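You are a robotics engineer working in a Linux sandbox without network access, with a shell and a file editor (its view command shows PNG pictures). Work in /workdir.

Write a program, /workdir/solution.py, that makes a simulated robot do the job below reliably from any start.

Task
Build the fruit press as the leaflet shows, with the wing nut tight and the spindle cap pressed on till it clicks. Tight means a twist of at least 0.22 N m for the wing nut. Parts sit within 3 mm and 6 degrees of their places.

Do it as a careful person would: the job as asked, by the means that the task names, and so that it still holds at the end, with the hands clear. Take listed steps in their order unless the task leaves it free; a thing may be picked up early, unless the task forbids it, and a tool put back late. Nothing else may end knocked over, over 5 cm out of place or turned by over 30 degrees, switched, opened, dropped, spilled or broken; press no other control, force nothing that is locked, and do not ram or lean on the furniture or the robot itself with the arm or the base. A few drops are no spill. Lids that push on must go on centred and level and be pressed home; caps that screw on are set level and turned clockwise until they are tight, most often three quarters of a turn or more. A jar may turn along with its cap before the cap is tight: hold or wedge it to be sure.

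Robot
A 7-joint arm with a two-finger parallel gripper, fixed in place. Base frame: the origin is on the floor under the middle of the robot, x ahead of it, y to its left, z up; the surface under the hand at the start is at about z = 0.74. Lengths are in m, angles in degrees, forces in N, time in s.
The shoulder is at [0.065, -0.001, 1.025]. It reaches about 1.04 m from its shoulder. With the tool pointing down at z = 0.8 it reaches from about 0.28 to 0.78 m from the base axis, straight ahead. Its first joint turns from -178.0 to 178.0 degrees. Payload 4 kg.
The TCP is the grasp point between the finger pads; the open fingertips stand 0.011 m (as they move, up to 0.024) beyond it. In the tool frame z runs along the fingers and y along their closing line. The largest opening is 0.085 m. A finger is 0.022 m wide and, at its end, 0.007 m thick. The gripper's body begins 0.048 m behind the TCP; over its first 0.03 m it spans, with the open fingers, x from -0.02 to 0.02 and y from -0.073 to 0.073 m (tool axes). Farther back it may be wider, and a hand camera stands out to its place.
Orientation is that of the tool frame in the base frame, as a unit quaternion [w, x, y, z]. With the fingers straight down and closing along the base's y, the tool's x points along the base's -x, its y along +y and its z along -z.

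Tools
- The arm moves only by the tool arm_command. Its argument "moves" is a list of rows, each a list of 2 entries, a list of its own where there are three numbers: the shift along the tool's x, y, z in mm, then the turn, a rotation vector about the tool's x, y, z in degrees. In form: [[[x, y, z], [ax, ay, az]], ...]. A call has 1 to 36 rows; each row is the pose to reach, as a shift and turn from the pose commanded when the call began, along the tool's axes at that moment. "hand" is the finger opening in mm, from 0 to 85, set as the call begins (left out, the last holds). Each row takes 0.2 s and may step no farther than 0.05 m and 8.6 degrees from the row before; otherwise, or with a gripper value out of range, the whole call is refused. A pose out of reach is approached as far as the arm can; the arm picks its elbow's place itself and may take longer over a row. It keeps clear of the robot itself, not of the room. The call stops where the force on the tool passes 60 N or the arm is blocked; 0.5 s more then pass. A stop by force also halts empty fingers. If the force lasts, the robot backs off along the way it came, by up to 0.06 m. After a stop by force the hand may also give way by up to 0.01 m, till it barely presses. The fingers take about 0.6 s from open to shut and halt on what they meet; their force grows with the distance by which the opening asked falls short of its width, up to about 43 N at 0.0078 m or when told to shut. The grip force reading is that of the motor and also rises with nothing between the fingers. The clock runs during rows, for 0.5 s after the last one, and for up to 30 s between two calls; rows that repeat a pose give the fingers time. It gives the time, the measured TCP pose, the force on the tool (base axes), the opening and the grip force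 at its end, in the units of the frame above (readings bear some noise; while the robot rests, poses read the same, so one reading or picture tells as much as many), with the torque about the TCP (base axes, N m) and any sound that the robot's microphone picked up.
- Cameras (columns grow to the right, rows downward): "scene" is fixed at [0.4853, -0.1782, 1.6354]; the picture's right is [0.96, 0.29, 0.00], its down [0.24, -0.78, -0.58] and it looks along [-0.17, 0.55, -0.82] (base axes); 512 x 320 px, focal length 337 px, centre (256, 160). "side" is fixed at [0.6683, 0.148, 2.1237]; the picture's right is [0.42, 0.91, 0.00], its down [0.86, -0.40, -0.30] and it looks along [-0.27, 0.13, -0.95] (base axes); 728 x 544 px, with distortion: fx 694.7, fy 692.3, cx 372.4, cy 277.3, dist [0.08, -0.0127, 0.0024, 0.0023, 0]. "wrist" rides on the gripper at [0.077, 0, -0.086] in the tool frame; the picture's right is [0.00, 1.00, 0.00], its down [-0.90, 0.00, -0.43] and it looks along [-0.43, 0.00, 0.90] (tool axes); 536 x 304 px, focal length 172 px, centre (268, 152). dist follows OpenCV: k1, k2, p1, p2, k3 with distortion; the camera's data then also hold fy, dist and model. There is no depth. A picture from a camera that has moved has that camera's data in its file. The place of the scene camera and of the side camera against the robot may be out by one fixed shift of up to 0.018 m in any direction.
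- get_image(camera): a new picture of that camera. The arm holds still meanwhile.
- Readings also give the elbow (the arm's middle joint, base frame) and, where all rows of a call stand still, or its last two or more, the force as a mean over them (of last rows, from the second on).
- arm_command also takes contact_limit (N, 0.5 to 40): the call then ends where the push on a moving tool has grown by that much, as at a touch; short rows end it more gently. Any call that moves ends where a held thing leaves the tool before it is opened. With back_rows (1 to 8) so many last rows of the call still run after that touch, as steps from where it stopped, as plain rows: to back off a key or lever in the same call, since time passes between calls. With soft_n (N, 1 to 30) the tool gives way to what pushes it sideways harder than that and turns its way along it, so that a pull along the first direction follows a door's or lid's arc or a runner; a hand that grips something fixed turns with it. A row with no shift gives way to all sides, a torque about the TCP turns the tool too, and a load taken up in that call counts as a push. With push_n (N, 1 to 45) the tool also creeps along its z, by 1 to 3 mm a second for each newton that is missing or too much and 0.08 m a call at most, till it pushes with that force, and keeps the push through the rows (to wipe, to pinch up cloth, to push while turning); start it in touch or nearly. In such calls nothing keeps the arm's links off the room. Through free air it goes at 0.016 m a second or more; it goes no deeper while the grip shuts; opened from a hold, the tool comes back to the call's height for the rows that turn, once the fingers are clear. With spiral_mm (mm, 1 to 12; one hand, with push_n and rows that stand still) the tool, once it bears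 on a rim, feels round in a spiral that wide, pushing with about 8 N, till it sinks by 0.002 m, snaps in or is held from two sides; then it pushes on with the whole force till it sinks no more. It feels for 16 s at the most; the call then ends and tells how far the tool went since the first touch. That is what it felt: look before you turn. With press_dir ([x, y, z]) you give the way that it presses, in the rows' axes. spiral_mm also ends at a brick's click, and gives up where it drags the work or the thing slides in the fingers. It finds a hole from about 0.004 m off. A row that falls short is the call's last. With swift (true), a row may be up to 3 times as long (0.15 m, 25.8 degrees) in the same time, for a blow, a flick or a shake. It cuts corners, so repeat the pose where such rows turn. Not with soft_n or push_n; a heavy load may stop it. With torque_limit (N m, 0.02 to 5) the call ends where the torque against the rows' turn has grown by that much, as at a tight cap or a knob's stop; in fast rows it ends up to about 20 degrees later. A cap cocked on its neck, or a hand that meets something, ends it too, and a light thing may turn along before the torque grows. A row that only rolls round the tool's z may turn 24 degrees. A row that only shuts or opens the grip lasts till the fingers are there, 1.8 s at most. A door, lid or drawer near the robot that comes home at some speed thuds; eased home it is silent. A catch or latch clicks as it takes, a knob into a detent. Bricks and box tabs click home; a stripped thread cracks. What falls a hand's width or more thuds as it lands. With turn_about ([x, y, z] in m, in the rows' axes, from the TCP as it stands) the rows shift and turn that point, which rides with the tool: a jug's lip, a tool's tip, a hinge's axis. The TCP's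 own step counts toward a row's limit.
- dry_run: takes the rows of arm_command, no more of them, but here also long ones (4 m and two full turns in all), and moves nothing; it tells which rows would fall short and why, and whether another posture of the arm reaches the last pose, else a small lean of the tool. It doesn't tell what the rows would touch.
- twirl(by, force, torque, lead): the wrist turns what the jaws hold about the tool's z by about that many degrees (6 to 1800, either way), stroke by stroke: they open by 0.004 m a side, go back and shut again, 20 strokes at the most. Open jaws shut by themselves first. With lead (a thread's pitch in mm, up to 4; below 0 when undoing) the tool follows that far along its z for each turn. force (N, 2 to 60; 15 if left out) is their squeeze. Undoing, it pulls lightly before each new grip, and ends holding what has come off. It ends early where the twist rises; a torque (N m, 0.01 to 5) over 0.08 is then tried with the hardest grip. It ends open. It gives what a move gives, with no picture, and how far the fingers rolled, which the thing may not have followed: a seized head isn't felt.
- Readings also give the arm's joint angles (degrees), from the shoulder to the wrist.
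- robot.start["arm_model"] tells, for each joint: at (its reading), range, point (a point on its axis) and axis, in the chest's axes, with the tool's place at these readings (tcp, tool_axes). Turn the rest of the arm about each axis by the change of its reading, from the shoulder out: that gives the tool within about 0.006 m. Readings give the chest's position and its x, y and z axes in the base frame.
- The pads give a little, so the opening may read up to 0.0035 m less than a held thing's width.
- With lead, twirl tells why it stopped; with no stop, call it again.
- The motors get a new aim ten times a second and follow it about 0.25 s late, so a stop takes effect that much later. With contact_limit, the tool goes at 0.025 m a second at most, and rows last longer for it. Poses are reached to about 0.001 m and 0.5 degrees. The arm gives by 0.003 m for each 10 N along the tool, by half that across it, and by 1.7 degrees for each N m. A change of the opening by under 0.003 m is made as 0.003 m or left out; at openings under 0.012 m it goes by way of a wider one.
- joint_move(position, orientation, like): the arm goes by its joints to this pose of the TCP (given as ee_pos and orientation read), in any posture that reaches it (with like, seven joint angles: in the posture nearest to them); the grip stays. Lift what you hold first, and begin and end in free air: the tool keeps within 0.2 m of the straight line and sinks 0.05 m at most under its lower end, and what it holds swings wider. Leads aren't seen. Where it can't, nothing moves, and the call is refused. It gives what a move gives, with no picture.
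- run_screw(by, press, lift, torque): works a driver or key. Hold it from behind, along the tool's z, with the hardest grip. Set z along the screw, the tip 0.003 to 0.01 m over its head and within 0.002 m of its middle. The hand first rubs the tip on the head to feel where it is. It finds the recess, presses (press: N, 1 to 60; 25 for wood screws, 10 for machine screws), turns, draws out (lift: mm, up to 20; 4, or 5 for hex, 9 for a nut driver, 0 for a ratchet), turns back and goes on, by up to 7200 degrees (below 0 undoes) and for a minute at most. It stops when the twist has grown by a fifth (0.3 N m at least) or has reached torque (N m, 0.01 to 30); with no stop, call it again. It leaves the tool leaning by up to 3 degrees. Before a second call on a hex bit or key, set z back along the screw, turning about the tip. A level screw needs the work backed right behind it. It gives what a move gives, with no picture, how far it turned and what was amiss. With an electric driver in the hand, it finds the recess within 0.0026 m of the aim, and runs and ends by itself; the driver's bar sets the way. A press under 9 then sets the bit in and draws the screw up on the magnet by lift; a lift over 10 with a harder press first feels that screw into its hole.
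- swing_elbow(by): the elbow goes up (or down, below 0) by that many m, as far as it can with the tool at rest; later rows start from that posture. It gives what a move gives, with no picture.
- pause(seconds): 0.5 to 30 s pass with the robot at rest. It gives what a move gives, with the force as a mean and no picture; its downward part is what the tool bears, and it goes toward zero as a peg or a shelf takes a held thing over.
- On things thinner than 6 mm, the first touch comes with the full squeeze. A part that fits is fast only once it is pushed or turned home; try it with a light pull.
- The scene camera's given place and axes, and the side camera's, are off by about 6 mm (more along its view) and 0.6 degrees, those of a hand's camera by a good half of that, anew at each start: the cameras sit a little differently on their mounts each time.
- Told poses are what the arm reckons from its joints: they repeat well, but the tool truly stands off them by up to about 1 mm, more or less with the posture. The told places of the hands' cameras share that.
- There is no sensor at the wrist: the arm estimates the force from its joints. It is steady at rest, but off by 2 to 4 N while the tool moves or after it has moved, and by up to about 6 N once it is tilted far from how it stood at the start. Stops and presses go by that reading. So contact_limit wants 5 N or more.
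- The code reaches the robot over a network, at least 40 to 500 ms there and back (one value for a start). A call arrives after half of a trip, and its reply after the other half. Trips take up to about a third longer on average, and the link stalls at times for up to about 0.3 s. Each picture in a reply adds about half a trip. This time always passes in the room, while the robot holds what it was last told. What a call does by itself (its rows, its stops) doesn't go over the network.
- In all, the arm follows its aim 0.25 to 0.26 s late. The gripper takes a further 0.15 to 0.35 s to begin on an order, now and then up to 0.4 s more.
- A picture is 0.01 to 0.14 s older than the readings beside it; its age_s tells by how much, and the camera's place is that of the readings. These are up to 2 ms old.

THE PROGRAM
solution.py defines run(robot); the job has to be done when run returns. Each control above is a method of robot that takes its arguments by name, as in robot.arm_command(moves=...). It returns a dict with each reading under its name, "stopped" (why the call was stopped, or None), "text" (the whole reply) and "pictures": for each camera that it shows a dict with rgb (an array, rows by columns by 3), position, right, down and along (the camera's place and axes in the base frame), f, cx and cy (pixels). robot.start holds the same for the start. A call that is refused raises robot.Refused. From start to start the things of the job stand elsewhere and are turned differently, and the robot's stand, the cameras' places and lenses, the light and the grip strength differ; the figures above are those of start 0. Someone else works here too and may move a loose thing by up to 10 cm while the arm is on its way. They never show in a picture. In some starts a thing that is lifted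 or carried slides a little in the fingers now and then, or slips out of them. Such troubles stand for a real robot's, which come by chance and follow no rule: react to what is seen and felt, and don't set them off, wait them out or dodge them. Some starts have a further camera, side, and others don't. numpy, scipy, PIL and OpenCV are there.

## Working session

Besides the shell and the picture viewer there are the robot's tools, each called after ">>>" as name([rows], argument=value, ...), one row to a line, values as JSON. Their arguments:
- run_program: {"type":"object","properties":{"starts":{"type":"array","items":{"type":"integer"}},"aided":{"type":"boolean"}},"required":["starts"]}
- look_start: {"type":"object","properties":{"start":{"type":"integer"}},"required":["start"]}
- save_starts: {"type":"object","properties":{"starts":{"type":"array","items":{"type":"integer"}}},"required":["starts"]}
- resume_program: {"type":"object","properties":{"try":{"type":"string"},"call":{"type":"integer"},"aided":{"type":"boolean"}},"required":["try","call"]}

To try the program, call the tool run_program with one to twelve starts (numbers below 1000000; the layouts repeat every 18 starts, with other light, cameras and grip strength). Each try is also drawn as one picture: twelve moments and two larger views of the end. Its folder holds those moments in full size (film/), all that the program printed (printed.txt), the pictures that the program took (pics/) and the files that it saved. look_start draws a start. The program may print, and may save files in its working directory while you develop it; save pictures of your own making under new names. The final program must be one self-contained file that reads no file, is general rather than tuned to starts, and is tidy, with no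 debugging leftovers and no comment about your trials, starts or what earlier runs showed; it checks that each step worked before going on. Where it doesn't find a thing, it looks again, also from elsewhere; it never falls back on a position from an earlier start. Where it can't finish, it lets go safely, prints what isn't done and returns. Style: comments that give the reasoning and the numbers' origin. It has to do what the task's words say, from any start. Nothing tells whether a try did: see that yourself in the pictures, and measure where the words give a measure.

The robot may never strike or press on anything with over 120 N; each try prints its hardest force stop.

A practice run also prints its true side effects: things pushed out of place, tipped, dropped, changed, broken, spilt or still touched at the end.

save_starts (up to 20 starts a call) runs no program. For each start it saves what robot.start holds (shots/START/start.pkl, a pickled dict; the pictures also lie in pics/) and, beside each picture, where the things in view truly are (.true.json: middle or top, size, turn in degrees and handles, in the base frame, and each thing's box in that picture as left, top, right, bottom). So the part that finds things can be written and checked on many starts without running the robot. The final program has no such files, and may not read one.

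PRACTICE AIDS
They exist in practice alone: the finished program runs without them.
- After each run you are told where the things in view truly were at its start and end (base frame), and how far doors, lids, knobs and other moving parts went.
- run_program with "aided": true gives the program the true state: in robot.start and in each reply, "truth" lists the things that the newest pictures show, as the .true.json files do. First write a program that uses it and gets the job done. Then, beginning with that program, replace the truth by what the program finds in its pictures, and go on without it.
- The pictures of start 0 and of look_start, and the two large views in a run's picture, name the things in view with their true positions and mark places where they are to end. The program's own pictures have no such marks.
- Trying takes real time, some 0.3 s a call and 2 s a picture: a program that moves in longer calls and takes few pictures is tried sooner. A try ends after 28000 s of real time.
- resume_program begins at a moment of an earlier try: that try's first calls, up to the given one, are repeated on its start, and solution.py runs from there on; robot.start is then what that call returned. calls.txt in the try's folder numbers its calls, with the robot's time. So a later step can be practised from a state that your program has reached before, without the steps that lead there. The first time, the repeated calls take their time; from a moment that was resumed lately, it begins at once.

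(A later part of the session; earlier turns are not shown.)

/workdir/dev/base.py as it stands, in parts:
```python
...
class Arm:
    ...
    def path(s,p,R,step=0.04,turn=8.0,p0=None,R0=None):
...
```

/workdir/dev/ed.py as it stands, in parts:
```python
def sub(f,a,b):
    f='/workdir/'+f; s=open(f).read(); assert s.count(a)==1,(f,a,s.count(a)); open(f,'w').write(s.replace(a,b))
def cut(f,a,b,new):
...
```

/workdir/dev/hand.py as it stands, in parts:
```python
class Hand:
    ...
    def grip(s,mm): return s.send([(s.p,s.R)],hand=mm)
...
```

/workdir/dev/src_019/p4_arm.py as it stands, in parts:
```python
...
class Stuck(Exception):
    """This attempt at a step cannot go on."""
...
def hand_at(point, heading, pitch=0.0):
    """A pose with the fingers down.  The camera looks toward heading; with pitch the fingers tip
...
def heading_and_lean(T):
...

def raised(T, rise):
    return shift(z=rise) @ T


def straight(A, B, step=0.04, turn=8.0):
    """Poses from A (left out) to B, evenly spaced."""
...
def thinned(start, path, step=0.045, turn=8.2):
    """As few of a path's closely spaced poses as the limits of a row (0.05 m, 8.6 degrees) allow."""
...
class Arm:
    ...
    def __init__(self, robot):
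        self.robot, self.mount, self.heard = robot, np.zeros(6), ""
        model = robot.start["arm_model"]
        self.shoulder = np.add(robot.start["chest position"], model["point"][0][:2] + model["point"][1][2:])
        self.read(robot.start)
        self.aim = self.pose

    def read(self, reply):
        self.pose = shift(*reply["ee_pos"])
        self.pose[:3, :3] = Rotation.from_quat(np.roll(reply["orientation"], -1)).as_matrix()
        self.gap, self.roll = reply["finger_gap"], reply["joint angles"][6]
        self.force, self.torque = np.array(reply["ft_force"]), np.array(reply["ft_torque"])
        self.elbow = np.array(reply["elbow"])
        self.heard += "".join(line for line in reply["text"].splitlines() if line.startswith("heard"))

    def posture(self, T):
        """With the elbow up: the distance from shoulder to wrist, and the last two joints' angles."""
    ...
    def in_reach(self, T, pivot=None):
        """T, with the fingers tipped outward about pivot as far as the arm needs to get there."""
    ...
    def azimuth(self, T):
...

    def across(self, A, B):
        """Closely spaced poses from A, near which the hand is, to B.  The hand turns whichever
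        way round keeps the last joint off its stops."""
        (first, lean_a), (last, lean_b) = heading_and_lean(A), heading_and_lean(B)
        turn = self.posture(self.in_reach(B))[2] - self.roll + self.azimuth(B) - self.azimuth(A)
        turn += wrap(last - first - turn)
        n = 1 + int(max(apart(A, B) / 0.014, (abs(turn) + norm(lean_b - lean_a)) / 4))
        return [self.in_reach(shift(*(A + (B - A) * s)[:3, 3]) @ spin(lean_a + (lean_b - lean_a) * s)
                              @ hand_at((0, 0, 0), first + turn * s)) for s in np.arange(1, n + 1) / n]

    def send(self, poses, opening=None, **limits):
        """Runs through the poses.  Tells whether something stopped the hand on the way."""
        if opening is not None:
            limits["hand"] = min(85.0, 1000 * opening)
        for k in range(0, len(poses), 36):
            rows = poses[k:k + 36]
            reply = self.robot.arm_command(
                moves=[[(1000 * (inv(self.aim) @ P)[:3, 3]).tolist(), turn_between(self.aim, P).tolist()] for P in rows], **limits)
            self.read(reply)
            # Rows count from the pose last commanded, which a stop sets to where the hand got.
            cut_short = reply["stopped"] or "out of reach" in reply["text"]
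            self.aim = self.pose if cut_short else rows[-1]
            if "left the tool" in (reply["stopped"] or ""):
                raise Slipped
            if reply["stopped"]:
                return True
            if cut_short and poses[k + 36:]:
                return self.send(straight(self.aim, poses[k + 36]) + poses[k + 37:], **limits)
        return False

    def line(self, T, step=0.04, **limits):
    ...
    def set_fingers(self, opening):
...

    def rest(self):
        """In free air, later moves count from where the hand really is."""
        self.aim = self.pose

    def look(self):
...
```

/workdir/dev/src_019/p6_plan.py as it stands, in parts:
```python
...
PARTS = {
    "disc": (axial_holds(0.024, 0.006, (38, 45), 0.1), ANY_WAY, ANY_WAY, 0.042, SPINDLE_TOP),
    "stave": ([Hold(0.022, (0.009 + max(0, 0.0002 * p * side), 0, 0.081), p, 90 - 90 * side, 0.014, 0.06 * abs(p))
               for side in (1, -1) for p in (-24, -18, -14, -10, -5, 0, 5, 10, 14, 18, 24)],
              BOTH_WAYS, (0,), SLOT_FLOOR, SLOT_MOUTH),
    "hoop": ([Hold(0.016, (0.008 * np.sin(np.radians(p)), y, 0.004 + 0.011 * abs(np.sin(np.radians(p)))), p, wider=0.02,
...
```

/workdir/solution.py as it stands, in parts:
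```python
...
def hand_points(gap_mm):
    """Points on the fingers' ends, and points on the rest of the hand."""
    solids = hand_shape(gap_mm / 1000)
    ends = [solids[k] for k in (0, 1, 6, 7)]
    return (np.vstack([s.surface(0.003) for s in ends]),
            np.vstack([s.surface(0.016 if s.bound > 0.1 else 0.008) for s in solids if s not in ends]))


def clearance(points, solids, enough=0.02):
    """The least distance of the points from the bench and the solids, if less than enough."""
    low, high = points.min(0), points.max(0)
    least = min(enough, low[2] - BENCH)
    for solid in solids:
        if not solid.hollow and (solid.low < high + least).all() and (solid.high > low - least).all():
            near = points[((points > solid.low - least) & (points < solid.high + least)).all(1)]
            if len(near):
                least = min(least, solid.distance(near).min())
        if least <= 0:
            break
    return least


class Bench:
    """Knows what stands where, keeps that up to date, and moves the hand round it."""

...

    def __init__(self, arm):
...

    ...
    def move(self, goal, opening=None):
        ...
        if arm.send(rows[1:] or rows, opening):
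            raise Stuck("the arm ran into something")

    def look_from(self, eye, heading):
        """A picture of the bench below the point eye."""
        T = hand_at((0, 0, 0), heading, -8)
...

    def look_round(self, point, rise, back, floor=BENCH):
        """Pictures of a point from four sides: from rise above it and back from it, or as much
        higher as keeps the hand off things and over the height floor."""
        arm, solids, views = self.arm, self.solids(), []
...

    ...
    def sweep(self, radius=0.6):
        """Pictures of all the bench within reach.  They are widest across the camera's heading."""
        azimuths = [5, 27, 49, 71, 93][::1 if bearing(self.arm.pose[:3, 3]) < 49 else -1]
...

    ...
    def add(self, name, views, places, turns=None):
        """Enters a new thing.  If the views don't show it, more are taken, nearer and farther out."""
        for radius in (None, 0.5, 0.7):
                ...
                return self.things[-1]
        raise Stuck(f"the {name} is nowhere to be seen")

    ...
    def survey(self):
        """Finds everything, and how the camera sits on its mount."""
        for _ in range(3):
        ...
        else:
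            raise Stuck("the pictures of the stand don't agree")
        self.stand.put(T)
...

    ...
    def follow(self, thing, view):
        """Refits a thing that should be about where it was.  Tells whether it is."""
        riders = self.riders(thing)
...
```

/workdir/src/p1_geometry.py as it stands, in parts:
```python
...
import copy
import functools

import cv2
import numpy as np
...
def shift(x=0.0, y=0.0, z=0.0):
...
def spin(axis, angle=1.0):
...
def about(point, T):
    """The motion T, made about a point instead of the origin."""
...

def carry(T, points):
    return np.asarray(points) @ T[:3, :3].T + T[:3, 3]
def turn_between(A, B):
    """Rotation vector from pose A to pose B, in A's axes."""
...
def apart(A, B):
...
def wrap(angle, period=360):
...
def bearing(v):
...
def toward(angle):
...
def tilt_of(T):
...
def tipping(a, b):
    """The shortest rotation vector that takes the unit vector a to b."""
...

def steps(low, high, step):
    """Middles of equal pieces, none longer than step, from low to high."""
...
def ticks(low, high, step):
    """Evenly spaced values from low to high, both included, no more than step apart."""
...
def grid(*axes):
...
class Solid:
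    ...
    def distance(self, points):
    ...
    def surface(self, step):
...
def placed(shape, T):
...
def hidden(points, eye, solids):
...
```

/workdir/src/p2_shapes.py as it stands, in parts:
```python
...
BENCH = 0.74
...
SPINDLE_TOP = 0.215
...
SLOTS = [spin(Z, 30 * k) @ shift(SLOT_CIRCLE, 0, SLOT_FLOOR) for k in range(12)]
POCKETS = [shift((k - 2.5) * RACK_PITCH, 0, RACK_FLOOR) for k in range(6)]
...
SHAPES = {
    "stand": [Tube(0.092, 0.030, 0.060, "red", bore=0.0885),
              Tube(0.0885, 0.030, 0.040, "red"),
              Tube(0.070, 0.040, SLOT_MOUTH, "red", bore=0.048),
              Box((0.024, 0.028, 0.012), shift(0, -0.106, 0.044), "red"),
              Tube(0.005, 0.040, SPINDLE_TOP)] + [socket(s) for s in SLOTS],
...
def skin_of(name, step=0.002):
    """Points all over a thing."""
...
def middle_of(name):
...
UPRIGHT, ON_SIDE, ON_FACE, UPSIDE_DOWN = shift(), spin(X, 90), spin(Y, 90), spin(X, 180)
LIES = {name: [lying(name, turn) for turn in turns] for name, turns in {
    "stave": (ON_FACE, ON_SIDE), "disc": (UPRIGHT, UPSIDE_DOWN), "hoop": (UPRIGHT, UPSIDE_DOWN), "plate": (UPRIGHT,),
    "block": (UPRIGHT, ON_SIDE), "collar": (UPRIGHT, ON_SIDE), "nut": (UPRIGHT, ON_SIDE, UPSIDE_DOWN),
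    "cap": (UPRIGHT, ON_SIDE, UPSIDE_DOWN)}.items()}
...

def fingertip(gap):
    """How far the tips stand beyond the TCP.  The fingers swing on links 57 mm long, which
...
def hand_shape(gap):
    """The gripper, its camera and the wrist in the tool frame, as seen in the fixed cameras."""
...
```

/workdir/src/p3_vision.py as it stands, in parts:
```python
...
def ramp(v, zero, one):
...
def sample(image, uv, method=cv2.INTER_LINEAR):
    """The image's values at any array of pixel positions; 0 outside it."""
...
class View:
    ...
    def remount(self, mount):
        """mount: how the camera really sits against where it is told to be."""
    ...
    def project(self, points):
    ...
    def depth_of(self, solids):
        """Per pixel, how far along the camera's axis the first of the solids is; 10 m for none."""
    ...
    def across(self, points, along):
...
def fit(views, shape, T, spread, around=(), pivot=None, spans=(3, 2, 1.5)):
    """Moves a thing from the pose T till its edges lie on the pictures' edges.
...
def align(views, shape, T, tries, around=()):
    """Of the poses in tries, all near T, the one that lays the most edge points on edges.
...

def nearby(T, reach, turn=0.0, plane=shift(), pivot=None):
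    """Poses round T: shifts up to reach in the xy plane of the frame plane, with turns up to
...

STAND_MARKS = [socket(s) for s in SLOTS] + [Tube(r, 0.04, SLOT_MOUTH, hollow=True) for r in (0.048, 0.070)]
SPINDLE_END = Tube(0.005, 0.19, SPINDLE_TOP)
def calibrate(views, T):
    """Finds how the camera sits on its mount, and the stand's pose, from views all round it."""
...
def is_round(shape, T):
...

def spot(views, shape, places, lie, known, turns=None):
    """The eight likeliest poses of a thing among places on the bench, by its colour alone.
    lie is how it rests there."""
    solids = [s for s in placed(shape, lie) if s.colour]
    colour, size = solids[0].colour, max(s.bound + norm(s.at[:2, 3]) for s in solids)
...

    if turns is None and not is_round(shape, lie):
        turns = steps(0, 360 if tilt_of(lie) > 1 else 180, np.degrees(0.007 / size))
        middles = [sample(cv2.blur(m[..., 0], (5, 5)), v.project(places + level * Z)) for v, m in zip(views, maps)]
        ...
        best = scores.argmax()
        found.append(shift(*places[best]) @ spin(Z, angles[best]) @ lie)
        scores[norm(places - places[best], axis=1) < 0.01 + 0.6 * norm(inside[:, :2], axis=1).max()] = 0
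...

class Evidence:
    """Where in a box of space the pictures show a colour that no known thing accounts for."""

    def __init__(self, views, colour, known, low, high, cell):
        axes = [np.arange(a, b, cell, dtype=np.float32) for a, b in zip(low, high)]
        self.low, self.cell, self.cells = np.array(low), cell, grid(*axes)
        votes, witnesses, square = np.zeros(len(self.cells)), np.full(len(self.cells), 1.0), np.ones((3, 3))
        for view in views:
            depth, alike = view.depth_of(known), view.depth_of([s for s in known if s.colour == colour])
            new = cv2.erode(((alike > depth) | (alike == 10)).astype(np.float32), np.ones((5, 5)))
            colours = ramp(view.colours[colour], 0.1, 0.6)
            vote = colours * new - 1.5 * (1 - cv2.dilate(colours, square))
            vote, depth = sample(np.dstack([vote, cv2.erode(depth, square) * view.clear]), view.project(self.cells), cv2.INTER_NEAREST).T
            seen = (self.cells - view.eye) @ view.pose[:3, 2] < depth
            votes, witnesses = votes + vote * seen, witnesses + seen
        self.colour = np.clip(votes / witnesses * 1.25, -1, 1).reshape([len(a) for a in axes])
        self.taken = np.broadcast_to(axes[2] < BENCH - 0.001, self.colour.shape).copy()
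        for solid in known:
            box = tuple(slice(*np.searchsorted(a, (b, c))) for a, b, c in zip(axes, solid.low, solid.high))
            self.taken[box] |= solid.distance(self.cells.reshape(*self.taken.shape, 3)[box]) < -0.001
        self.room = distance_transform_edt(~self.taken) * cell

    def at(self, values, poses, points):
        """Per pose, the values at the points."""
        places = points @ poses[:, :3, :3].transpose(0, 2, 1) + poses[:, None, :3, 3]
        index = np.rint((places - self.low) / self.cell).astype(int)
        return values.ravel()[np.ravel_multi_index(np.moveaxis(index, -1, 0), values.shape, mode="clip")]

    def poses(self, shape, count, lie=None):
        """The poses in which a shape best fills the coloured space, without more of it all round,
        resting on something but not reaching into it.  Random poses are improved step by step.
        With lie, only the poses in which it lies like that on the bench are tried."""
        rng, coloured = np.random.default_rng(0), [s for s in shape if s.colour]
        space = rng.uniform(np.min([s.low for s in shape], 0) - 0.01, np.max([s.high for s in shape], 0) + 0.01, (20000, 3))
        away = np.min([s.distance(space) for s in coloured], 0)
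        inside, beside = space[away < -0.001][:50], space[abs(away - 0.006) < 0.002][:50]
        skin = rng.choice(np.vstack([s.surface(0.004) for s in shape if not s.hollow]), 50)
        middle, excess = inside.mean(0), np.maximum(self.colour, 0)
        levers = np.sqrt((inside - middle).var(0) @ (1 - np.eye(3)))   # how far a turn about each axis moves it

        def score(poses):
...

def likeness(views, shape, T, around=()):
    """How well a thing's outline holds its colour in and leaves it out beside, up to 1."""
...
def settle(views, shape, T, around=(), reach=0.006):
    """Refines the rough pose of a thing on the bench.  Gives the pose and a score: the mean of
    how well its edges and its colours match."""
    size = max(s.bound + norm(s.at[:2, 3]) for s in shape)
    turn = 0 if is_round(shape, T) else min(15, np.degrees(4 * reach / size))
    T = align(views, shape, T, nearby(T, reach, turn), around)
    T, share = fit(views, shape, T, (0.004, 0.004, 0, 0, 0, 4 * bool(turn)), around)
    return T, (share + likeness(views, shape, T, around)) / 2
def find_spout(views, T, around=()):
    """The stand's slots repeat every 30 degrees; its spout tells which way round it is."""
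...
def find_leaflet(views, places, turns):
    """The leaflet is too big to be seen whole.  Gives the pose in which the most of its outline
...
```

```bash
cd /workdir/dev; cat > p.py <<'EOF'
from ed import *
f='src/p1_geometry.py'
sub(f,"import functools\n","import functools\nfrom typing import NamedTuple\n")
sub(f,'''def carry(T, points):''','''def nudges(x):
    """The same for many rows of six at once."""
    T = np.tile(np.eye(4), (len(x), 1, 1))
    T[:, :3, :3], T[:, :3, 3] = Rotation.from_rotvec(x[:, 3:], degrees=True).as_matrix(), x[:, :3]
    return T


def raised(T, rise):
    return shift(z=rise) @ T


def carry(T, points):''')
f='src/p3_vision.py'
cut(f,'''def nearby(''','STAND_MARKS =','''def variants(T, pivot, *axes):
    """T, moved along and about the axes of the frame pivot by all mixes of the six lists of values."""
    return pivot @ nudges(grid(*map(np.atleast_1d, axes))) @ inv(pivot) @ T


def nearby(T, reach, turn=0.0, middle=None):
    """Poses round T: level shifts up to reach, with turns up to turn about the vertical through middle."""
    shifts = np.linspace(-reach, reach, 13)
    return variants(T, shift(*(T[:3, 3] if middle is None else middle)), shifts, shifts, 0, 0, 0, np.linspace(-turn, turn, 13 if turn else 1))


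def refit(views, shape, T, tries, spread, around=(), pivot=None):
    """Fits a thing from T, or from one of the poses in tries if that matches clearly better."""
    stayed, moved = (fit(views, shape, P, spread, around, pivot) for P in (T, align(views, shape, T, tries, around)))
    return moved if moved[1] > stayed[1] + 0.08 else stayed


''')
sub(f,'''def spot(views, shape, places, lie, known, turns=None):
    """The eight likeliest poses of a thing among places on the bench, by its colour alone.
    lie is how it rests there."""
    solids = [s for s in placed(shape, lie) if s.colour]''','''def spot(views, shape, places, known, turns=None):
    """The eight likeliest poses of an upright thing among places on the bench, by its colour alone."""
    solids = [s for s in shape if s.colour]''')
sub(f,'''not is_round(shape, lie):
        turns = steps(0, 360 if tilt_of(lie) > 1 else 180, ''','''not is_round(shape, UPRIGHT):
        turns = steps(0, 180, ''')
sub(f,"spin(Z, angles[best]) @ lie)","spin(Z, angles[best]))")
sub(f,'''    size = max(s.bound + norm(s.at[:2, 3]) for s in shape)
    turn = 0 if is_round(shape, T) else min(15, np.degrees(4 * reach / size))
    T = align(views, shape, T, nearby(T, reach, turn), around)
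    T, share = fit(views, shape, T, (0.004, 0.004, 0, 0, 0, 4 * bool(turn)), around)''','''    size, middle = max(s.bound + norm(s.at[:2, 3]) for s in shape), (T @ shape[0].at)[:3, 3]
    turn = 0 if is_round(shape, T) else min(15, np.degrees(4 * reach / size))
    T = align(views, shape, T, nearby(T, reach, turn, middle), around)
    T, share = fit(views, shape, T, (0.004, 0.004, 0, 0, 0, 4 * bool(turn)), around, shift(*middle))''')
cut(f,'class Evidence:','def likeness','')
open('/workdir/'+f,'a').write('''

class Evidence:
    """Where in space the pictures show a part's colour that no known thing accounts for.
    It finds a part however it has fallen."""

    def __init__(self, views, name, known, near, reach):
        self.views, self.name, self.shape, self.known = views, name, SHAPES[name], known
        self.rng, self.cell = np.random.default_rng(0), max(0.002, reach / 60)
        self.low, high = (near[0] - reach, near[1] - reach, BENCH - 0.006), (near[0] + reach, near[1] + reach, BENCH + 0.245)
        axes = [np.arange(a, b, self.cell) for a, b in zip(self.low, high)]
        self.cells = grid(*axes).reshape(*map(len, axes), 3)
        self.colour = self.vote(next(s.colour for s in self.shape if s.colour))
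        self.taken = self.cells[..., 2] < BENCH - 0.001
        for solid in known:
            box = tuple(slice(*np.searchsorted(a, (b, c))) for a, b, c in zip(axes, solid.low, solid.high))
            self.taken[box] |= solid.distance(self.cells[box]) < -0.001
        self.room = distance_transform_edt(~self.taken) * self.cell
        # Probes in the part's frame: in its coloured solids, 6 mm outside them, and on its skin.
        space = self.rng.uniform(skin_of(name).min(0) - 0.01, skin_of(name).max(0) + 0.01, (20000, 3))
        away = np.min([s.distance(space) for s in self.shape if s.colour], 0)
        self.inside, self.beside = space[away < -0.001][:50], space[abs(away - 0.006) < 0.002][:50]
        self.skin, self.middle = self.rng.choice(skin_of(name), 50), self.inside.mean(0)
        self.levers = np.radians(np.sqrt(self.inside.var(0) @ (1 - np.eye(3))))   # m per degree about each axis

    def vote(self, colour):
        """Per cell: 1 if all pictures show the colour there, 0 if none can tell, -1 if they show another."""
        votes, witnesses, square = 0.0, 1, np.ones((3, 3))
        for view in self.views:
            depth, alike = view.depth_of(self.known), view.depth_of([s for s in self.known if s.colour == colour])
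            unexplained = cv2.erode(((alike > depth) | (alike == 10)).astype(np.float32), np.ones((5, 5)))
            coloured = ramp(view.colours[colour], 0.1, 0.6)
            vote = coloured * unexplained - 1.5 * (1 - cv2.dilate(coloured, square))
            maps = sample(np.dstack([vote, cv2.erode(depth, square) * view.clear]), view.project(self.cells), cv2.INTER_NEAREST)
            seen = (self.cells - view.eye) @ view.pose[:3, 2] < maps[..., 1]
            votes, witnesses = votes + maps[..., 0] * seen, witnesses + seen
        return np.clip(1.25 * votes / witnesses, -1, 1)

    def at(self, values, poses, probes):
        """Per pose, the values at the probes."""
        index = np.rint((probes @ poses[:, :3, :3].transpose(0, 2, 1) + poses[:, None, :3, 3] - self.low) / self.cell)
        return values.ravel()[np.ravel_multi_index(np.moveaxis(index.astype(int), -1, 0), values.shape, mode="clip")]

    def promise(self, poses):
        """Good poses fill the coloured space, have no more of it all round, and rest on
        something without reaching into it."""
        return (self.at(self.colour, poses, self.inside).mean(1) - 0.7 * self.at(self.colour, poses, self.beside).clip(0).mean(1)
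                - 2 * self.at(self.taken, poses, 0.8 * self.skin + 0.2 * self.middle).mean(1)
                - ramp(self.at(self.room, poses, self.skin).min(1), 0.005, 0.025))

    def jiggled(self, poses, step, lie=None):
        """Each of the poses, moved at random by about step.  With lie, they turn about the vertical only."""
        moves = self.rng.normal(0, step, (len(poses), 6)) / np.r_[1, 1, 1, self.levers]
        if lie is not None:
            moves[:, 3:] = np.outer(moves[:, 3:] @ lie[2, :3], lie[2, :3])
        return poses @ shift(*self.middle) @ nudges(moves) @ shift(*-self.middle)

    def rough_poses(self, count, lie=None):
        """Random poses on the coloured cells, improved step by step.  Gives the best that differ."""
        seeds, n = self.cells[(self.colour > 0.3) & ~self.taken & (self.room < 0.06)], 40000
        if not len(seeds):
            return []
        turns = Rotation.random(n, self.rng).as_rotvec(degrees=True) if lie is None else np.outer(self.rng.uniform(0, 360, n), Z)
        poses = nudges(np.c_[self.rng.choice(seeds, n), turns]) @ (UPRIGHT if lie is None else lie)
        poses[:, :3, 3] = self.rng.choice(seeds, n) - (poses[:, :3, :3] @ self.rng.choice(self.inside, n)[..., None])[..., 0]
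        poses = poses[np.argsort(-self.promise(poses))[:400 if lie is None else 150]]
        for step in np.geomspace(9 * self.levers.max() + 0.001, 0.0005, 14):
            tried = np.array([poses] + [self.jiggled(poses, step, lie) for _ in range(19)])
            scores = self.promise(tried.reshape(-1, 4, 4)).reshape(20, -1)
            poses, scores = tried[scores.argmax(0), np.arange(len(poses))], scores.max(0)
        found, outline = [], KDTree(skin_of(self.name))
        for T in poses[np.argsort(-scores)[:(scores > 0).sum()]]:
            if len(found) < count and all(outline.query(carry(inv(P) @ T, self.skin))[0].max() > 0.004 for P in found):
                found.append(T)
        return found

    def judge(self, T, share, seated=False):
        """The score of a fitted pose.  It takes edges and colour alike to score well."""
        score = np.sqrt(share * max(0, likeness(self.views, self.shape, T, self.known)))
        score *= ramp(self.at(self.colour, T[None], self.inside).mean(), -0.2, 0.4)
        if seated:
            return score + 0.05
        # Known things may have been shoved a few mm by the fall.
        points = carry(T, skin_of(self.name, 0.004))
        room = min([points[:, 2].min() - BENCH] + [s.distance(points).min() + 0.003 for s in self.known
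                                                   if (s.low < points.max(0) + 0.01).all() and (s.high > points.min(0) - 0.01).all()])
        return score - 0.3 * ramp(-room, 0.001, 0.008) - 0.3 * ramp(room, 0.006, 0.015)

    def fit_freely(self, T):
        T, share = fit(self.views, self.shape, T, (0.003,) * 3 + (8,) * 3, self.known, shift(*carry(T, self.middle)), (3, 3, 2, 1.5))
        return self.judge(T, share), T

    def fit_level(self, T):
        """Fits a part that lies level.  Lying squarely is likelier than any other one pose."""
        height, middle = carry(T, skin_of(self.name))[:, 2].min() - BENCH, carry(T, self.middle)
        on_bench, shifts = height < 0.007, ticks(-0.004, 0.004, 0.001)
        T = raised(T, -height * on_bench)
        tries = variants(T, shift(*middle), shifts, shifts, 0 if on_bench else 1.5 * shifts, 0, 0, ticks(-8, 8, 2))
        spread = (0.003, 0.003, 0, 0, 0, 8) if on_bench else (0.003, 0.003, 0.003, 1, 1, 8)
        T, share = fit(self.views, self.shape, align(self.views, self.shape, T, tries, self.known), spread, self.known, shift(*middle))
        return self.judge(T, share) + 0.04, T

    def poses(self, hunches=()):
        """Scores and poses, best first."""
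        found = [self.fit_freely(T) for T in self.rough_poses(12) + list(hunches)]
        for _ in range(3 * bool(found)):   # an edge is easily taken for its neighbour, so the best fit is shaken
            found += [self.fit_freely(T) for T in self.jiggled(np.array([max(found, key=first)[1]] * 8), 0.002)]
        found += [self.fit_level(T) for lie in LIES[self.name] for T in self.rough_poses(4, lie)]
        return sorted(found, key=first, reverse=True)
''')
sub(f,'''        turns = Rotation.random(n, self.rng).as_rotvec(degrees=True) if lie is None else np.outer(self.rng.uniform(0, 360, n), Z)
        poses = nudges(np.c_[self.rng.choice(seeds, n), turns]) @ (UPRIGHT if lie is None else lie)
''','''        poses = np.tile(np.eye(4), (n, 1, 1))
        poses[:, :3, :3] = (Rotation.random(n, self.rng).as_matrix() if lie is None else
                            Rotation.from_rotvec(np.outer(self.rng.uniform(-np.pi, np.pi, n), Z)).as_matrix() @ lie[:3, :3])
''')
sub('src/p1_geometry.py','''def steps(low''','''def first(items):
    return items[0]


def steps(low''')

f='src/p4_arm.py'
sub(f,'''def raised(T, rise):
    return shift(z=rise) @ T


''','')
sub(f,'''self.robot, self.mount, self.heard = robot, np.zeros(6), ""''','''self.robot, self.mount, self.heard = robot, np.zeros(6), ""
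        self.holding = 0.0   # the width of what is gripped''')
sub(f,'''        self.elbow = np.array(reply["elbow"])
''','')
cut(f,"    def across(self, A, B):","    def send(",'''    def across(self, A, B, bow=(0, 0, 0)):
        """Closely spaced poses from A, near which the hand is, to B, along an arc whose middle lies
        bow off the straight line.  The hand turns whichever way round keeps the last joint off its stops."""
        (begin, lean_a), (end, lean_b) = heading_and_lean(A), heading_and_lean(B)
        turn = self.posture(self.in_reach(B))[2] - self.roll + self.azimuth(B) - self.azimuth(A)
        turn += wrap(end - begin - turn)
        n = 1 + int(max((apart(A, B) + 2 * norm(bow)) / 0.014, (abs(turn) + norm(lean_b - lean_a)) / 4))
        return [shift(*(A + (B - A) * s)[:3, 3] + 4 * s * (1 - s) * np.array(bow)) @ spin(lean_a + (lean_b - lean_a) * s)
                @ hand_at((0, 0, 0), begin + turn * s) for s in np.arange(n + 1) / n]

''')
sub(f,'''            limits["hand"] = min(85.0, 1000 * opening)
''','''            limits["hand"], self.holding = min(85.0, 1000 * opening), 0.0
''')
sub(f,'''            if "left the tool" in (reply["stopped"] or ""):
                raise Slipped''','''            if "left the tool" in (reply["stopped"] or "") or self.gap < 0.5 * self.holding:
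                self.holding = 0.0
                raise Slipped''')
sub(f,'''    def rest(self):''','''    def grip(self, width):
        """Shuts the fingers.  Tells whether they hold something about that wide."""
        self.set_fingers(0)
        self.holding = self.gap if abs(self.gap - width) < 0.003 + 0.05 * width else 0.0
        return bool(self.holding)

    def slide(self, offset, step=0.012, **limits):
        """Moves straight by the offset, leaning only as far as the reach asks."""
        start = self.aim
        return self.send([self.in_reach(shift(*np.multiply(offset, s)) @ start) for s in ticks(0, 1, step / norm(offset))[1:]], **limits)

    def rest(self):''')
EOF
python3 p.py
cat > /workdir/src/p5_bench.py <<'EOF'
# ---------------------------------------------------------------------------- what stands where

class Thing:
    """Something seen.  One that is in a rack, on the stand or in the hand moves with that."""

    def __init__(self, name, pose):
        self.name, self.shape = name, SHAPES[name]
        self.put(pose)

    def put(self, pose, on=None):
        self.on, self.local, self.lost = on, pose if on is None else inv(on.pose) @ pose, False

    @property
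    def pose(self):
        return self.local if self.on is None else self.on.pose @ self.local

    @property
    def middle(self):
        return carry(self.pose, middle_of(self.name))

    def skin(self, step=0.004):
        return carry(self.pose, skin_of(self.name, step))


@functools.cache
def hand_points(gap_mm):
    """Points on the fingers' ends, and points on the rest of the hand."""
    solids = hand_shape(gap_mm / 1000)
    ends = [solids[k] for k in (0, 1, 6, 7)]
    return (np.vstack([s.surface(0.003) for s in ends]),
            np.vstack([s.surface(0.016 if s.bound > 0.1 else 0.008) for s in solids if s not in ends]))


def hand_skin(*gaps):
    """The same, for several openings together."""
    return [np.vstack([hand_points(round(1000 * gap))[k] for gap in gaps]) for k in (0, 1)]


def clearance(points, solids, enough=0.02):
    """The least distance of the points from the bench and the solids, if less than enough."""
    low, high = points.min(0), points.max(0)
    least = min(enough, low[2] - BENCH)
    for solid in solids:
        margin = max(least, 0)
        if not solid.hollow and (solid.low < high + margin).all() and (solid.high > low - margin).all():
            near = points[((points > solid.low - margin) & (points < solid.high + margin)).all(1)]
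            least = min(least, solid.distance(near).min(initial=least))
        if least < -0.003:
            break
    return least


class Relief:
    """A map of how high the hand has to stay, and of where a fall would do the most harm."""

    CELL, EDGE, CELLS = 0.004, -0.4, 420
    MARGIN = 0.018   # for the arm's lag in bends, and for a part that sinks in the fingers

    def __init__(self, things, ground):
        # Flat parts may have been moved anywhere, so the whole bench counts as 25 mm high.
        heights = np.zeros((self.CELLS, self.CELLS), np.float32)
        for thing in things:
            skin = thing.skin(0.003)
            np.maximum.at(heights, self.index(skin), skin[:, 2] - BENCH)
        self.floor = BENCH + self.MARGIN + self.widened(heights.clip(0.025), self.MARGIN)
        beyond = np.ones_like(heights)
        if len(ground):
            cv2.fillConvexPoly(beyond, cv2.convexHull(np.column_stack(self.index(ground)[::-1]).astype(np.int32)), 0)
        self.taken = np.maximum(heights > 0, beyond)
        self.room = distance_transform_edt(self.taken == 0) * self.CELL
        self.harm = cv2.blur(self.taken + 2 * beyond + 2 * (heights > 0.04), (15, 15))

    def index(self, points):
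        return tuple(np.rint((points[..., :2] - self.EDGE) / self.CELL).clip(0, self.CELLS - 1).astype(int).T)

    def widened(self, heights, margin):
        return cv2.dilate(heights, cv2.getStructuringElement(cv2.MORPH_ELLIPSE, (2 * round(margin / self.CELL) + 1,) * 2))

    def lack(self, points):
        """How far the points must rise to be clear; below 0, how far they may sink."""
        return (self.floor[self.index(points)] - points[:, 2]).max()


class Bench:
    """Knows what stands where, keeps that up to date, and moves the hand round it."""

    FOUND = 0.48   # things score 0.55 or more, look-alikes under 0.45

    def __init__(self, arm):
        self.arm, self.things, self.stand = arm, [], None
        self.ground = np.zeros((0, 3))   # points known to be over the bench

    def named(self, name):
        return [t for t in self.things if t.name == name]

    def riders(self, host):
        return [t for t in self.things if t.on is host]

    @property
    def held(self):
        return next(iter(self.riders(self.arm)), None)

    def standing(self, *but):
        return [t for t in self.things if t not in but and t.on not in but + (self.arm,)]

    def solids(self, *but):
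        """The solids of all that stands about, but for these things and what is on them."""
        return [s for t in self.standing(*but) for s in placed(t.shape, t.pose) if not s.hollow]

    def relief(self):
        return Relief(self.standing(), self.ground)

    def with_riders(self, thing):
        """A thing's shape, and the shapes of what is on it without their colours."""
        riders = [s for t in self.riders(thing) for s in placed(t.shape, t.local)]
        for solid in riders:
            solid.colour = None
        return thing.shape + riders

    def sockets(self, but):
        """The pockets and slots in which no other stave stands: what they are in, and where."""
        every = [(rack, pocket) for rack in self.named("rack") for pocket in POCKETS] + [(self.stand, slot) for slot in SLOTS]
        return [(host, seat) for host, seat in every if all(t is but or apart(t.local, seat) > 0.008 for t in self.riders(host))]

    # Moving

    def route(self, goal, bow, points, relief):
        """Poses from over the hand to over goal that clear everything.  An empty hand stays up.
        A part goes as low as it can, so that it would not fall far."""
        way = self.arm.across(self.arm.aim, goal, bow)
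        ends, k = (way[0][2, 3], goal[2, 3]), np.arange(len(way))
        heights = np.full(len(way), max(ends))
        least = heights * (not self.held)
        least[[0, -1]] = np.maximum(least[0], ends)
        slopes = 0.03 * (abs(k[:, None] - k) - 1).clip(0)
        for _ in range(3):   # height and lean depend on each other
            poses = [self.arm.in_reach(raised(P, height - P[2, 3])) for P, height in zip(way, heights)]
            needs = heights + [relief.lack(carry(P, points)) for P in poses]
            heights = (np.maximum(needs, least) - slopes).max(1)
        return [self.arm.in_reach(raised(P, height - P[2, 3])) for P, height in zip(way, heights)]

    def move(self, goal, opening=None):
        """Straight up, across, and straight down to goal.  A part goes round things, not over them."""
        arm, part, relief = self.arm, self.held, self.relief()
        points = np.vstack(hand_skin(arm.gap, opening or arm.gap) + ([carry(part.local, skin_of(part.name, 0.005))] if part else []))

        def risk(way):
            places = np.array([carry(P @ part.local, middle_of(part.name)) for P in way])
            lengths = norm(np.diff(places, axis=0), axis=1) + 0.003
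            return lengths @ (1 + (places[:, 2] - BENCH) / 0.1 + 2 * relief.harm[relief.index(places)])[1:]

        bows = [(0, 0, 0)] + [reach * toward(a) for reach in (0.05, 0.1) for a in range(0, 360, 45) if part]
        ways = [self.route(goal, bow, points, relief) for bow in bows]
        way, rows = min(ways, key=risk) if part else ways[0], [arm.aim]
        legs = [[raised(arm.aim, z) for z in ticks(0, way[0][2, 3] - arm.aim[2, 3], 0.01)],
                [P for A, B in zip(way, way[1:]) for P in straight(A, B, 0.012)],
                [raised(goal, z) for z in ticks(way[-1][2, 3] - goal[2, 3], 0, 0.01)]]
        for leg in legs:
            leg = [arm.in_reach(P) for P in leg]
            if apart(rows[-1], leg[-1]) > 0.001 or norm(turn_between(rows[-1], leg[-1])) > 0.1:
                rows += thinned(rows[-1], leg) + leg[-1:]   # the repeat keeps the arm from cutting the corner
            if opening and opening > arm.gap + 0.01 and len(rows) > 1 and relief.lack(carry(arm.aim, points)) > 0.01:
                self.go(rows[1:])   # the fingers open only once they are out from between things
                rows = [arm.aim]
        self.go(rows[1:] or rows, opening)

    def go(self, rows, opening=None):
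        if self.arm.send(rows, opening):
            raise Stuck("the arm ran into something")

    def look_from(self, eye, heading):
        """A picture of the bench below the point eye."""
        T = hand_at((0, 0, 0), heading, -8)
        self.move(shift(*(eye - carry(T, CAMERA))) @ T, 0.085)
        return self.arm.look()

    def look_round(self, point, rise, back, floor):
        """Pictures of a point from four sides: from rise above it and back from it, or as much
        higher as keeps the hand off things and over the height floor."""
        arm, relief, points, views = self.arm, self.relief(), np.vstack(hand_skin(0.085)), []
        for roll in sorted((135, 45, -45, -135), reverse=arm.roll > 0):
            heading = roll - 180 + arm.azimuth(shift(*point))
            T = hand_at(point + rise * Z - back * toward(heading), heading)
            while relief.lack(hand := carry(arm.in_reach(T), points)) > 0 or hand[:, 2].min() < floor:
                T = raised(T, 0.01)
            self.move(T, 0.085)
            views.append(arm.look())
        return views

    # Finding everything at the start

    def sweep(self, radius=0.6):
        """Pictures of all the bench within reach.  They are widest across the camera's heading."""
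        azimuths = [5, 27, 49, 71, 93][::1 if bearing(self.arm.pose[:3, 3]) < 49 else -1]
        return [self.look_from(radius * toward(a) + 1.11 * Z, a - 90) for a in azimuths]

    def places(self, step, but=None):
        """Places within reach that nothing known covers."""
        places = grid(ticks(-0.3, 1.0, step), ticks(-0.3, 1.0, step), [BENCH])
        places = places[(abs(norm(places[:, :2], axis=1) - 0.65) < 0.35) & (abs(bearing(places.T) - 50) < 65)]
        return places[~hidden(places + 0.001 * Z, 100 * Z, self.solids(*[but] * bool(but)))]

    def search(self, thing, views):
        """The pose of a thing that stands upright on the bench; None if none is good enough."""
        shape, around = self.with_riders(thing), self.solids(thing)
        turns = [0] if thing.name == "stand" else None
        found = [settle(views, shape, T, around) for T in spot(views, shape, self.places(0.004, thing), around, turns)]
        T, score = max(found, key=lambda f: f[1], default=(None, 0))
        if score < self.FOUND:
            return None
        return find_spout(views, T, around) if thing.name == "stand" else T

    def add(self, name, views):
        """Enters a new thing.  If the views don't show it, more are taken, nearer and farther out."""
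        thing = Thing(name, UPRIGHT)
        for radius in (None, 0.5, 0.7):
            if radius:
                views += self.sweep(radius)
            T = self.search(thing, views)
            if T is not None:
                thing.put(T)
                self.things.append(thing)
                return thing
        raise Stuck(f"the {name} is nowhere to be seen")

    def survey(self):
        """Finds everything, and how the camera sits on its mount."""
        for _ in range(3):
            self.things, views = [], self.sweep()
            self.stand = self.add("stand", views)
            views += self.look_round(carry(self.stand.pose, SPINDLE_TOP * Z), 0.035, 0, BENCH)
            near = [v for v in views if norm((v.eye - self.stand.pose[:3, 3])[:2]) < 0.35]
            self.arm.mount, T, share = calibrate(near, self.stand.pose)
            if share > 0.75:   # 0.95 is usual
                break
        else:
            raise Stuck("the pictures of the stand don't agree")
        self.stand.put(T)
        for view in views:
            view.remount(self.arm.mount)
        facing, places = bearing(T[:3, 3]), self.places(0.012)   # the leaflet stands behind the stand and faces the robot
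        places = places[norm(places - T[:3, 3] - 0.3 * toward(facing), axis=1) < 0.22]
        self.things.append(Thing("leaflet", find_leaflet(views, places, facing + ticks(-30, 30, 3))))
        # Big things first: they hide the small ones, and rule out look-alikes.
        for name in ("hoop", "rack", "rack", "disc", "plate", "block", "nut", "cap", "collar"):
            thing = self.add(name, views)
            for pocket in POCKETS if name == "rack" else ():
                self.things.append(Thing("stave", UPRIGHT))
                self.things[-1].put(thing.pose @ pocket, on=thing)
        self.ground = np.vstack([t.skin(0.02) for t in self.things])

    # Keeping up

    def fit_seated(self, name, views, T, around):
        """Fits a part that is about at its seat T, allowing for the play that it has there."""
        shape = SHAPES[name]
        if name != "stave":
            turns = 0 if is_round(shape, UPRIGHT) else ticks(-90, 90, 2)
            return refit(views, shape, T, variants(T, T, 0, 0, ticks(0, 0.015, 0.003), 0, 0, turns), (0.001, 0.001, 0.001, 0.5, 0.5, 3), around, T)
        foot = T @ shift(z=0.007)
        tries = variants(T, foot, 0, 0, 0, ticks(-6, 6, 1), ticks(-10, 10, 1), 0)
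        return refit(views, shape, T, tries, (0.0005, 0.0005, 0, 1, 1, 0.5), around, foot)

    def follow(self, thing, views):
        """Refits a thing that should be about where it was.  Tells whether it is."""
        T, shape, around = thing.pose, self.with_riders(thing), self.solids(thing)
        if self.held:
            around += placed(self.held.shape, self.held.pose)
        if thing.on:
            T, score = self.fit_seated(thing.name, views, T, around)
            if tilt_of(T) < 1.5:   # then its weight stands it upright
                T = about(T[:3, 3], spin(tipping(T[:3, 2], Z))) @ T
        elif thing.name in ("stand", "rack"):
            T, score = refit(views, shape, T, nearby(T, 0.008, 4), (0.0015, 0.0015, 0, 0, 0, 1), around)
            score += 0.1   # many of their edges lie in the dark between staves
        else:
            T, score = settle(views, shape, T, around, 0.004)
        if score > 0.45:
            thing.put(T, thing.on)
        return score > 0.45

    def guesses(self, part, views, near, reach, hunches=()):
        """Where a part may be, best first: a score, the pose, and what it sits in or on."""
        known = self.solids(part)
        evidence = Evidence(views, part.name, known, near, reach)
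        found = [(score, T, None) for score, T in evidence.poses(hunches)]
        for host, seat in self.sockets(part) if part.name == "stave" else [(self.stand, shift(z=PARTS[part.name].low))]:
            if norm((carry(host.pose, seat[:3, 3]) - near)[:2]) < reach:
                T, share = self.fit_seated(part.name, views, host.pose @ seat, known)
                found.append((evidence.judge(T, share, seated=True), T, host))
        return sorted(found, key=first, reverse=True)

    def find_host(self, host):
        """Finds the stand or a rack that has been moved with all that is on it."""
        was, views = host.pose, []
        for radius in (0.6, 0.5, 0.7):
            views += self.sweep(radius)
            T = self.search(host, views)
            if T is not None:
                return host.put(T @ spin(Z, 180 * (host.name == "rack" and T[:3, 0] @ was[:3, 0] < 0)))
        raise Stuck(f"the {host.name} is nowhere to be seen")

    def find_part(self, part):
        """Finds a part that has fallen or been moved: first round where it was, then everywhere."""
        was = part.middle
        self.things.remove(part)
        try:
            for near in [was, self.stand.middle] + [0.6 * toward(a) for a in (20, 45, 70, 90, 0)]:
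                near = np.r_[near[:2], BENCH]
                views = self.look_round(near, 0.24, 0.06, BENCH + SPINDLE_TOP + 0.03)
                for thing in self.standing():   # the fall may have shoved other things
                    if thing.name != "leaflet" and thing.on is not self.stand and norm((thing.middle - near)[:2]) < 0.2:
                        self.follow(thing, views)
                tried = []
                for score, T, _ in self.guesses(part, views, near, 0.24):
                    middle, top = carry(T, middle_of(part.name)), carry(T, skin_of(part.name))[:, 2].max()
                    if score > 0.25 and len(tried) < 2 and all(norm(middle - other) > 0.05 for other in tried):
                        tried.append(middle)
                        close = self.look_round(middle, 0.11, 0.03, top + 0.04)
                        score, T, host = next(iter(self.guesses(part, close, middle, 0.09, [T])), (0, T, None))
                        if score > 0.42:
                            return part.put(max((T @ S for S in PARTS[part.name].flips), key=lambda P: P[2, 2]), host)
            raise Stuck(f"the {part.name} is nowhere to be seen")
        finally:
            self.things.append(part)


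EOF
cd /workdir; python3 - <<'EOF'
import sys; sys.path.insert(0,'dev')
from ed import *
sub('src/p2_shapes.py','''def fingertip(gap):''','''CAMERA = np.array([0.077, 0, -0.086])   # in the tool frame


def fingertip(gap):''')
EOF
```

```text
(no output)
```

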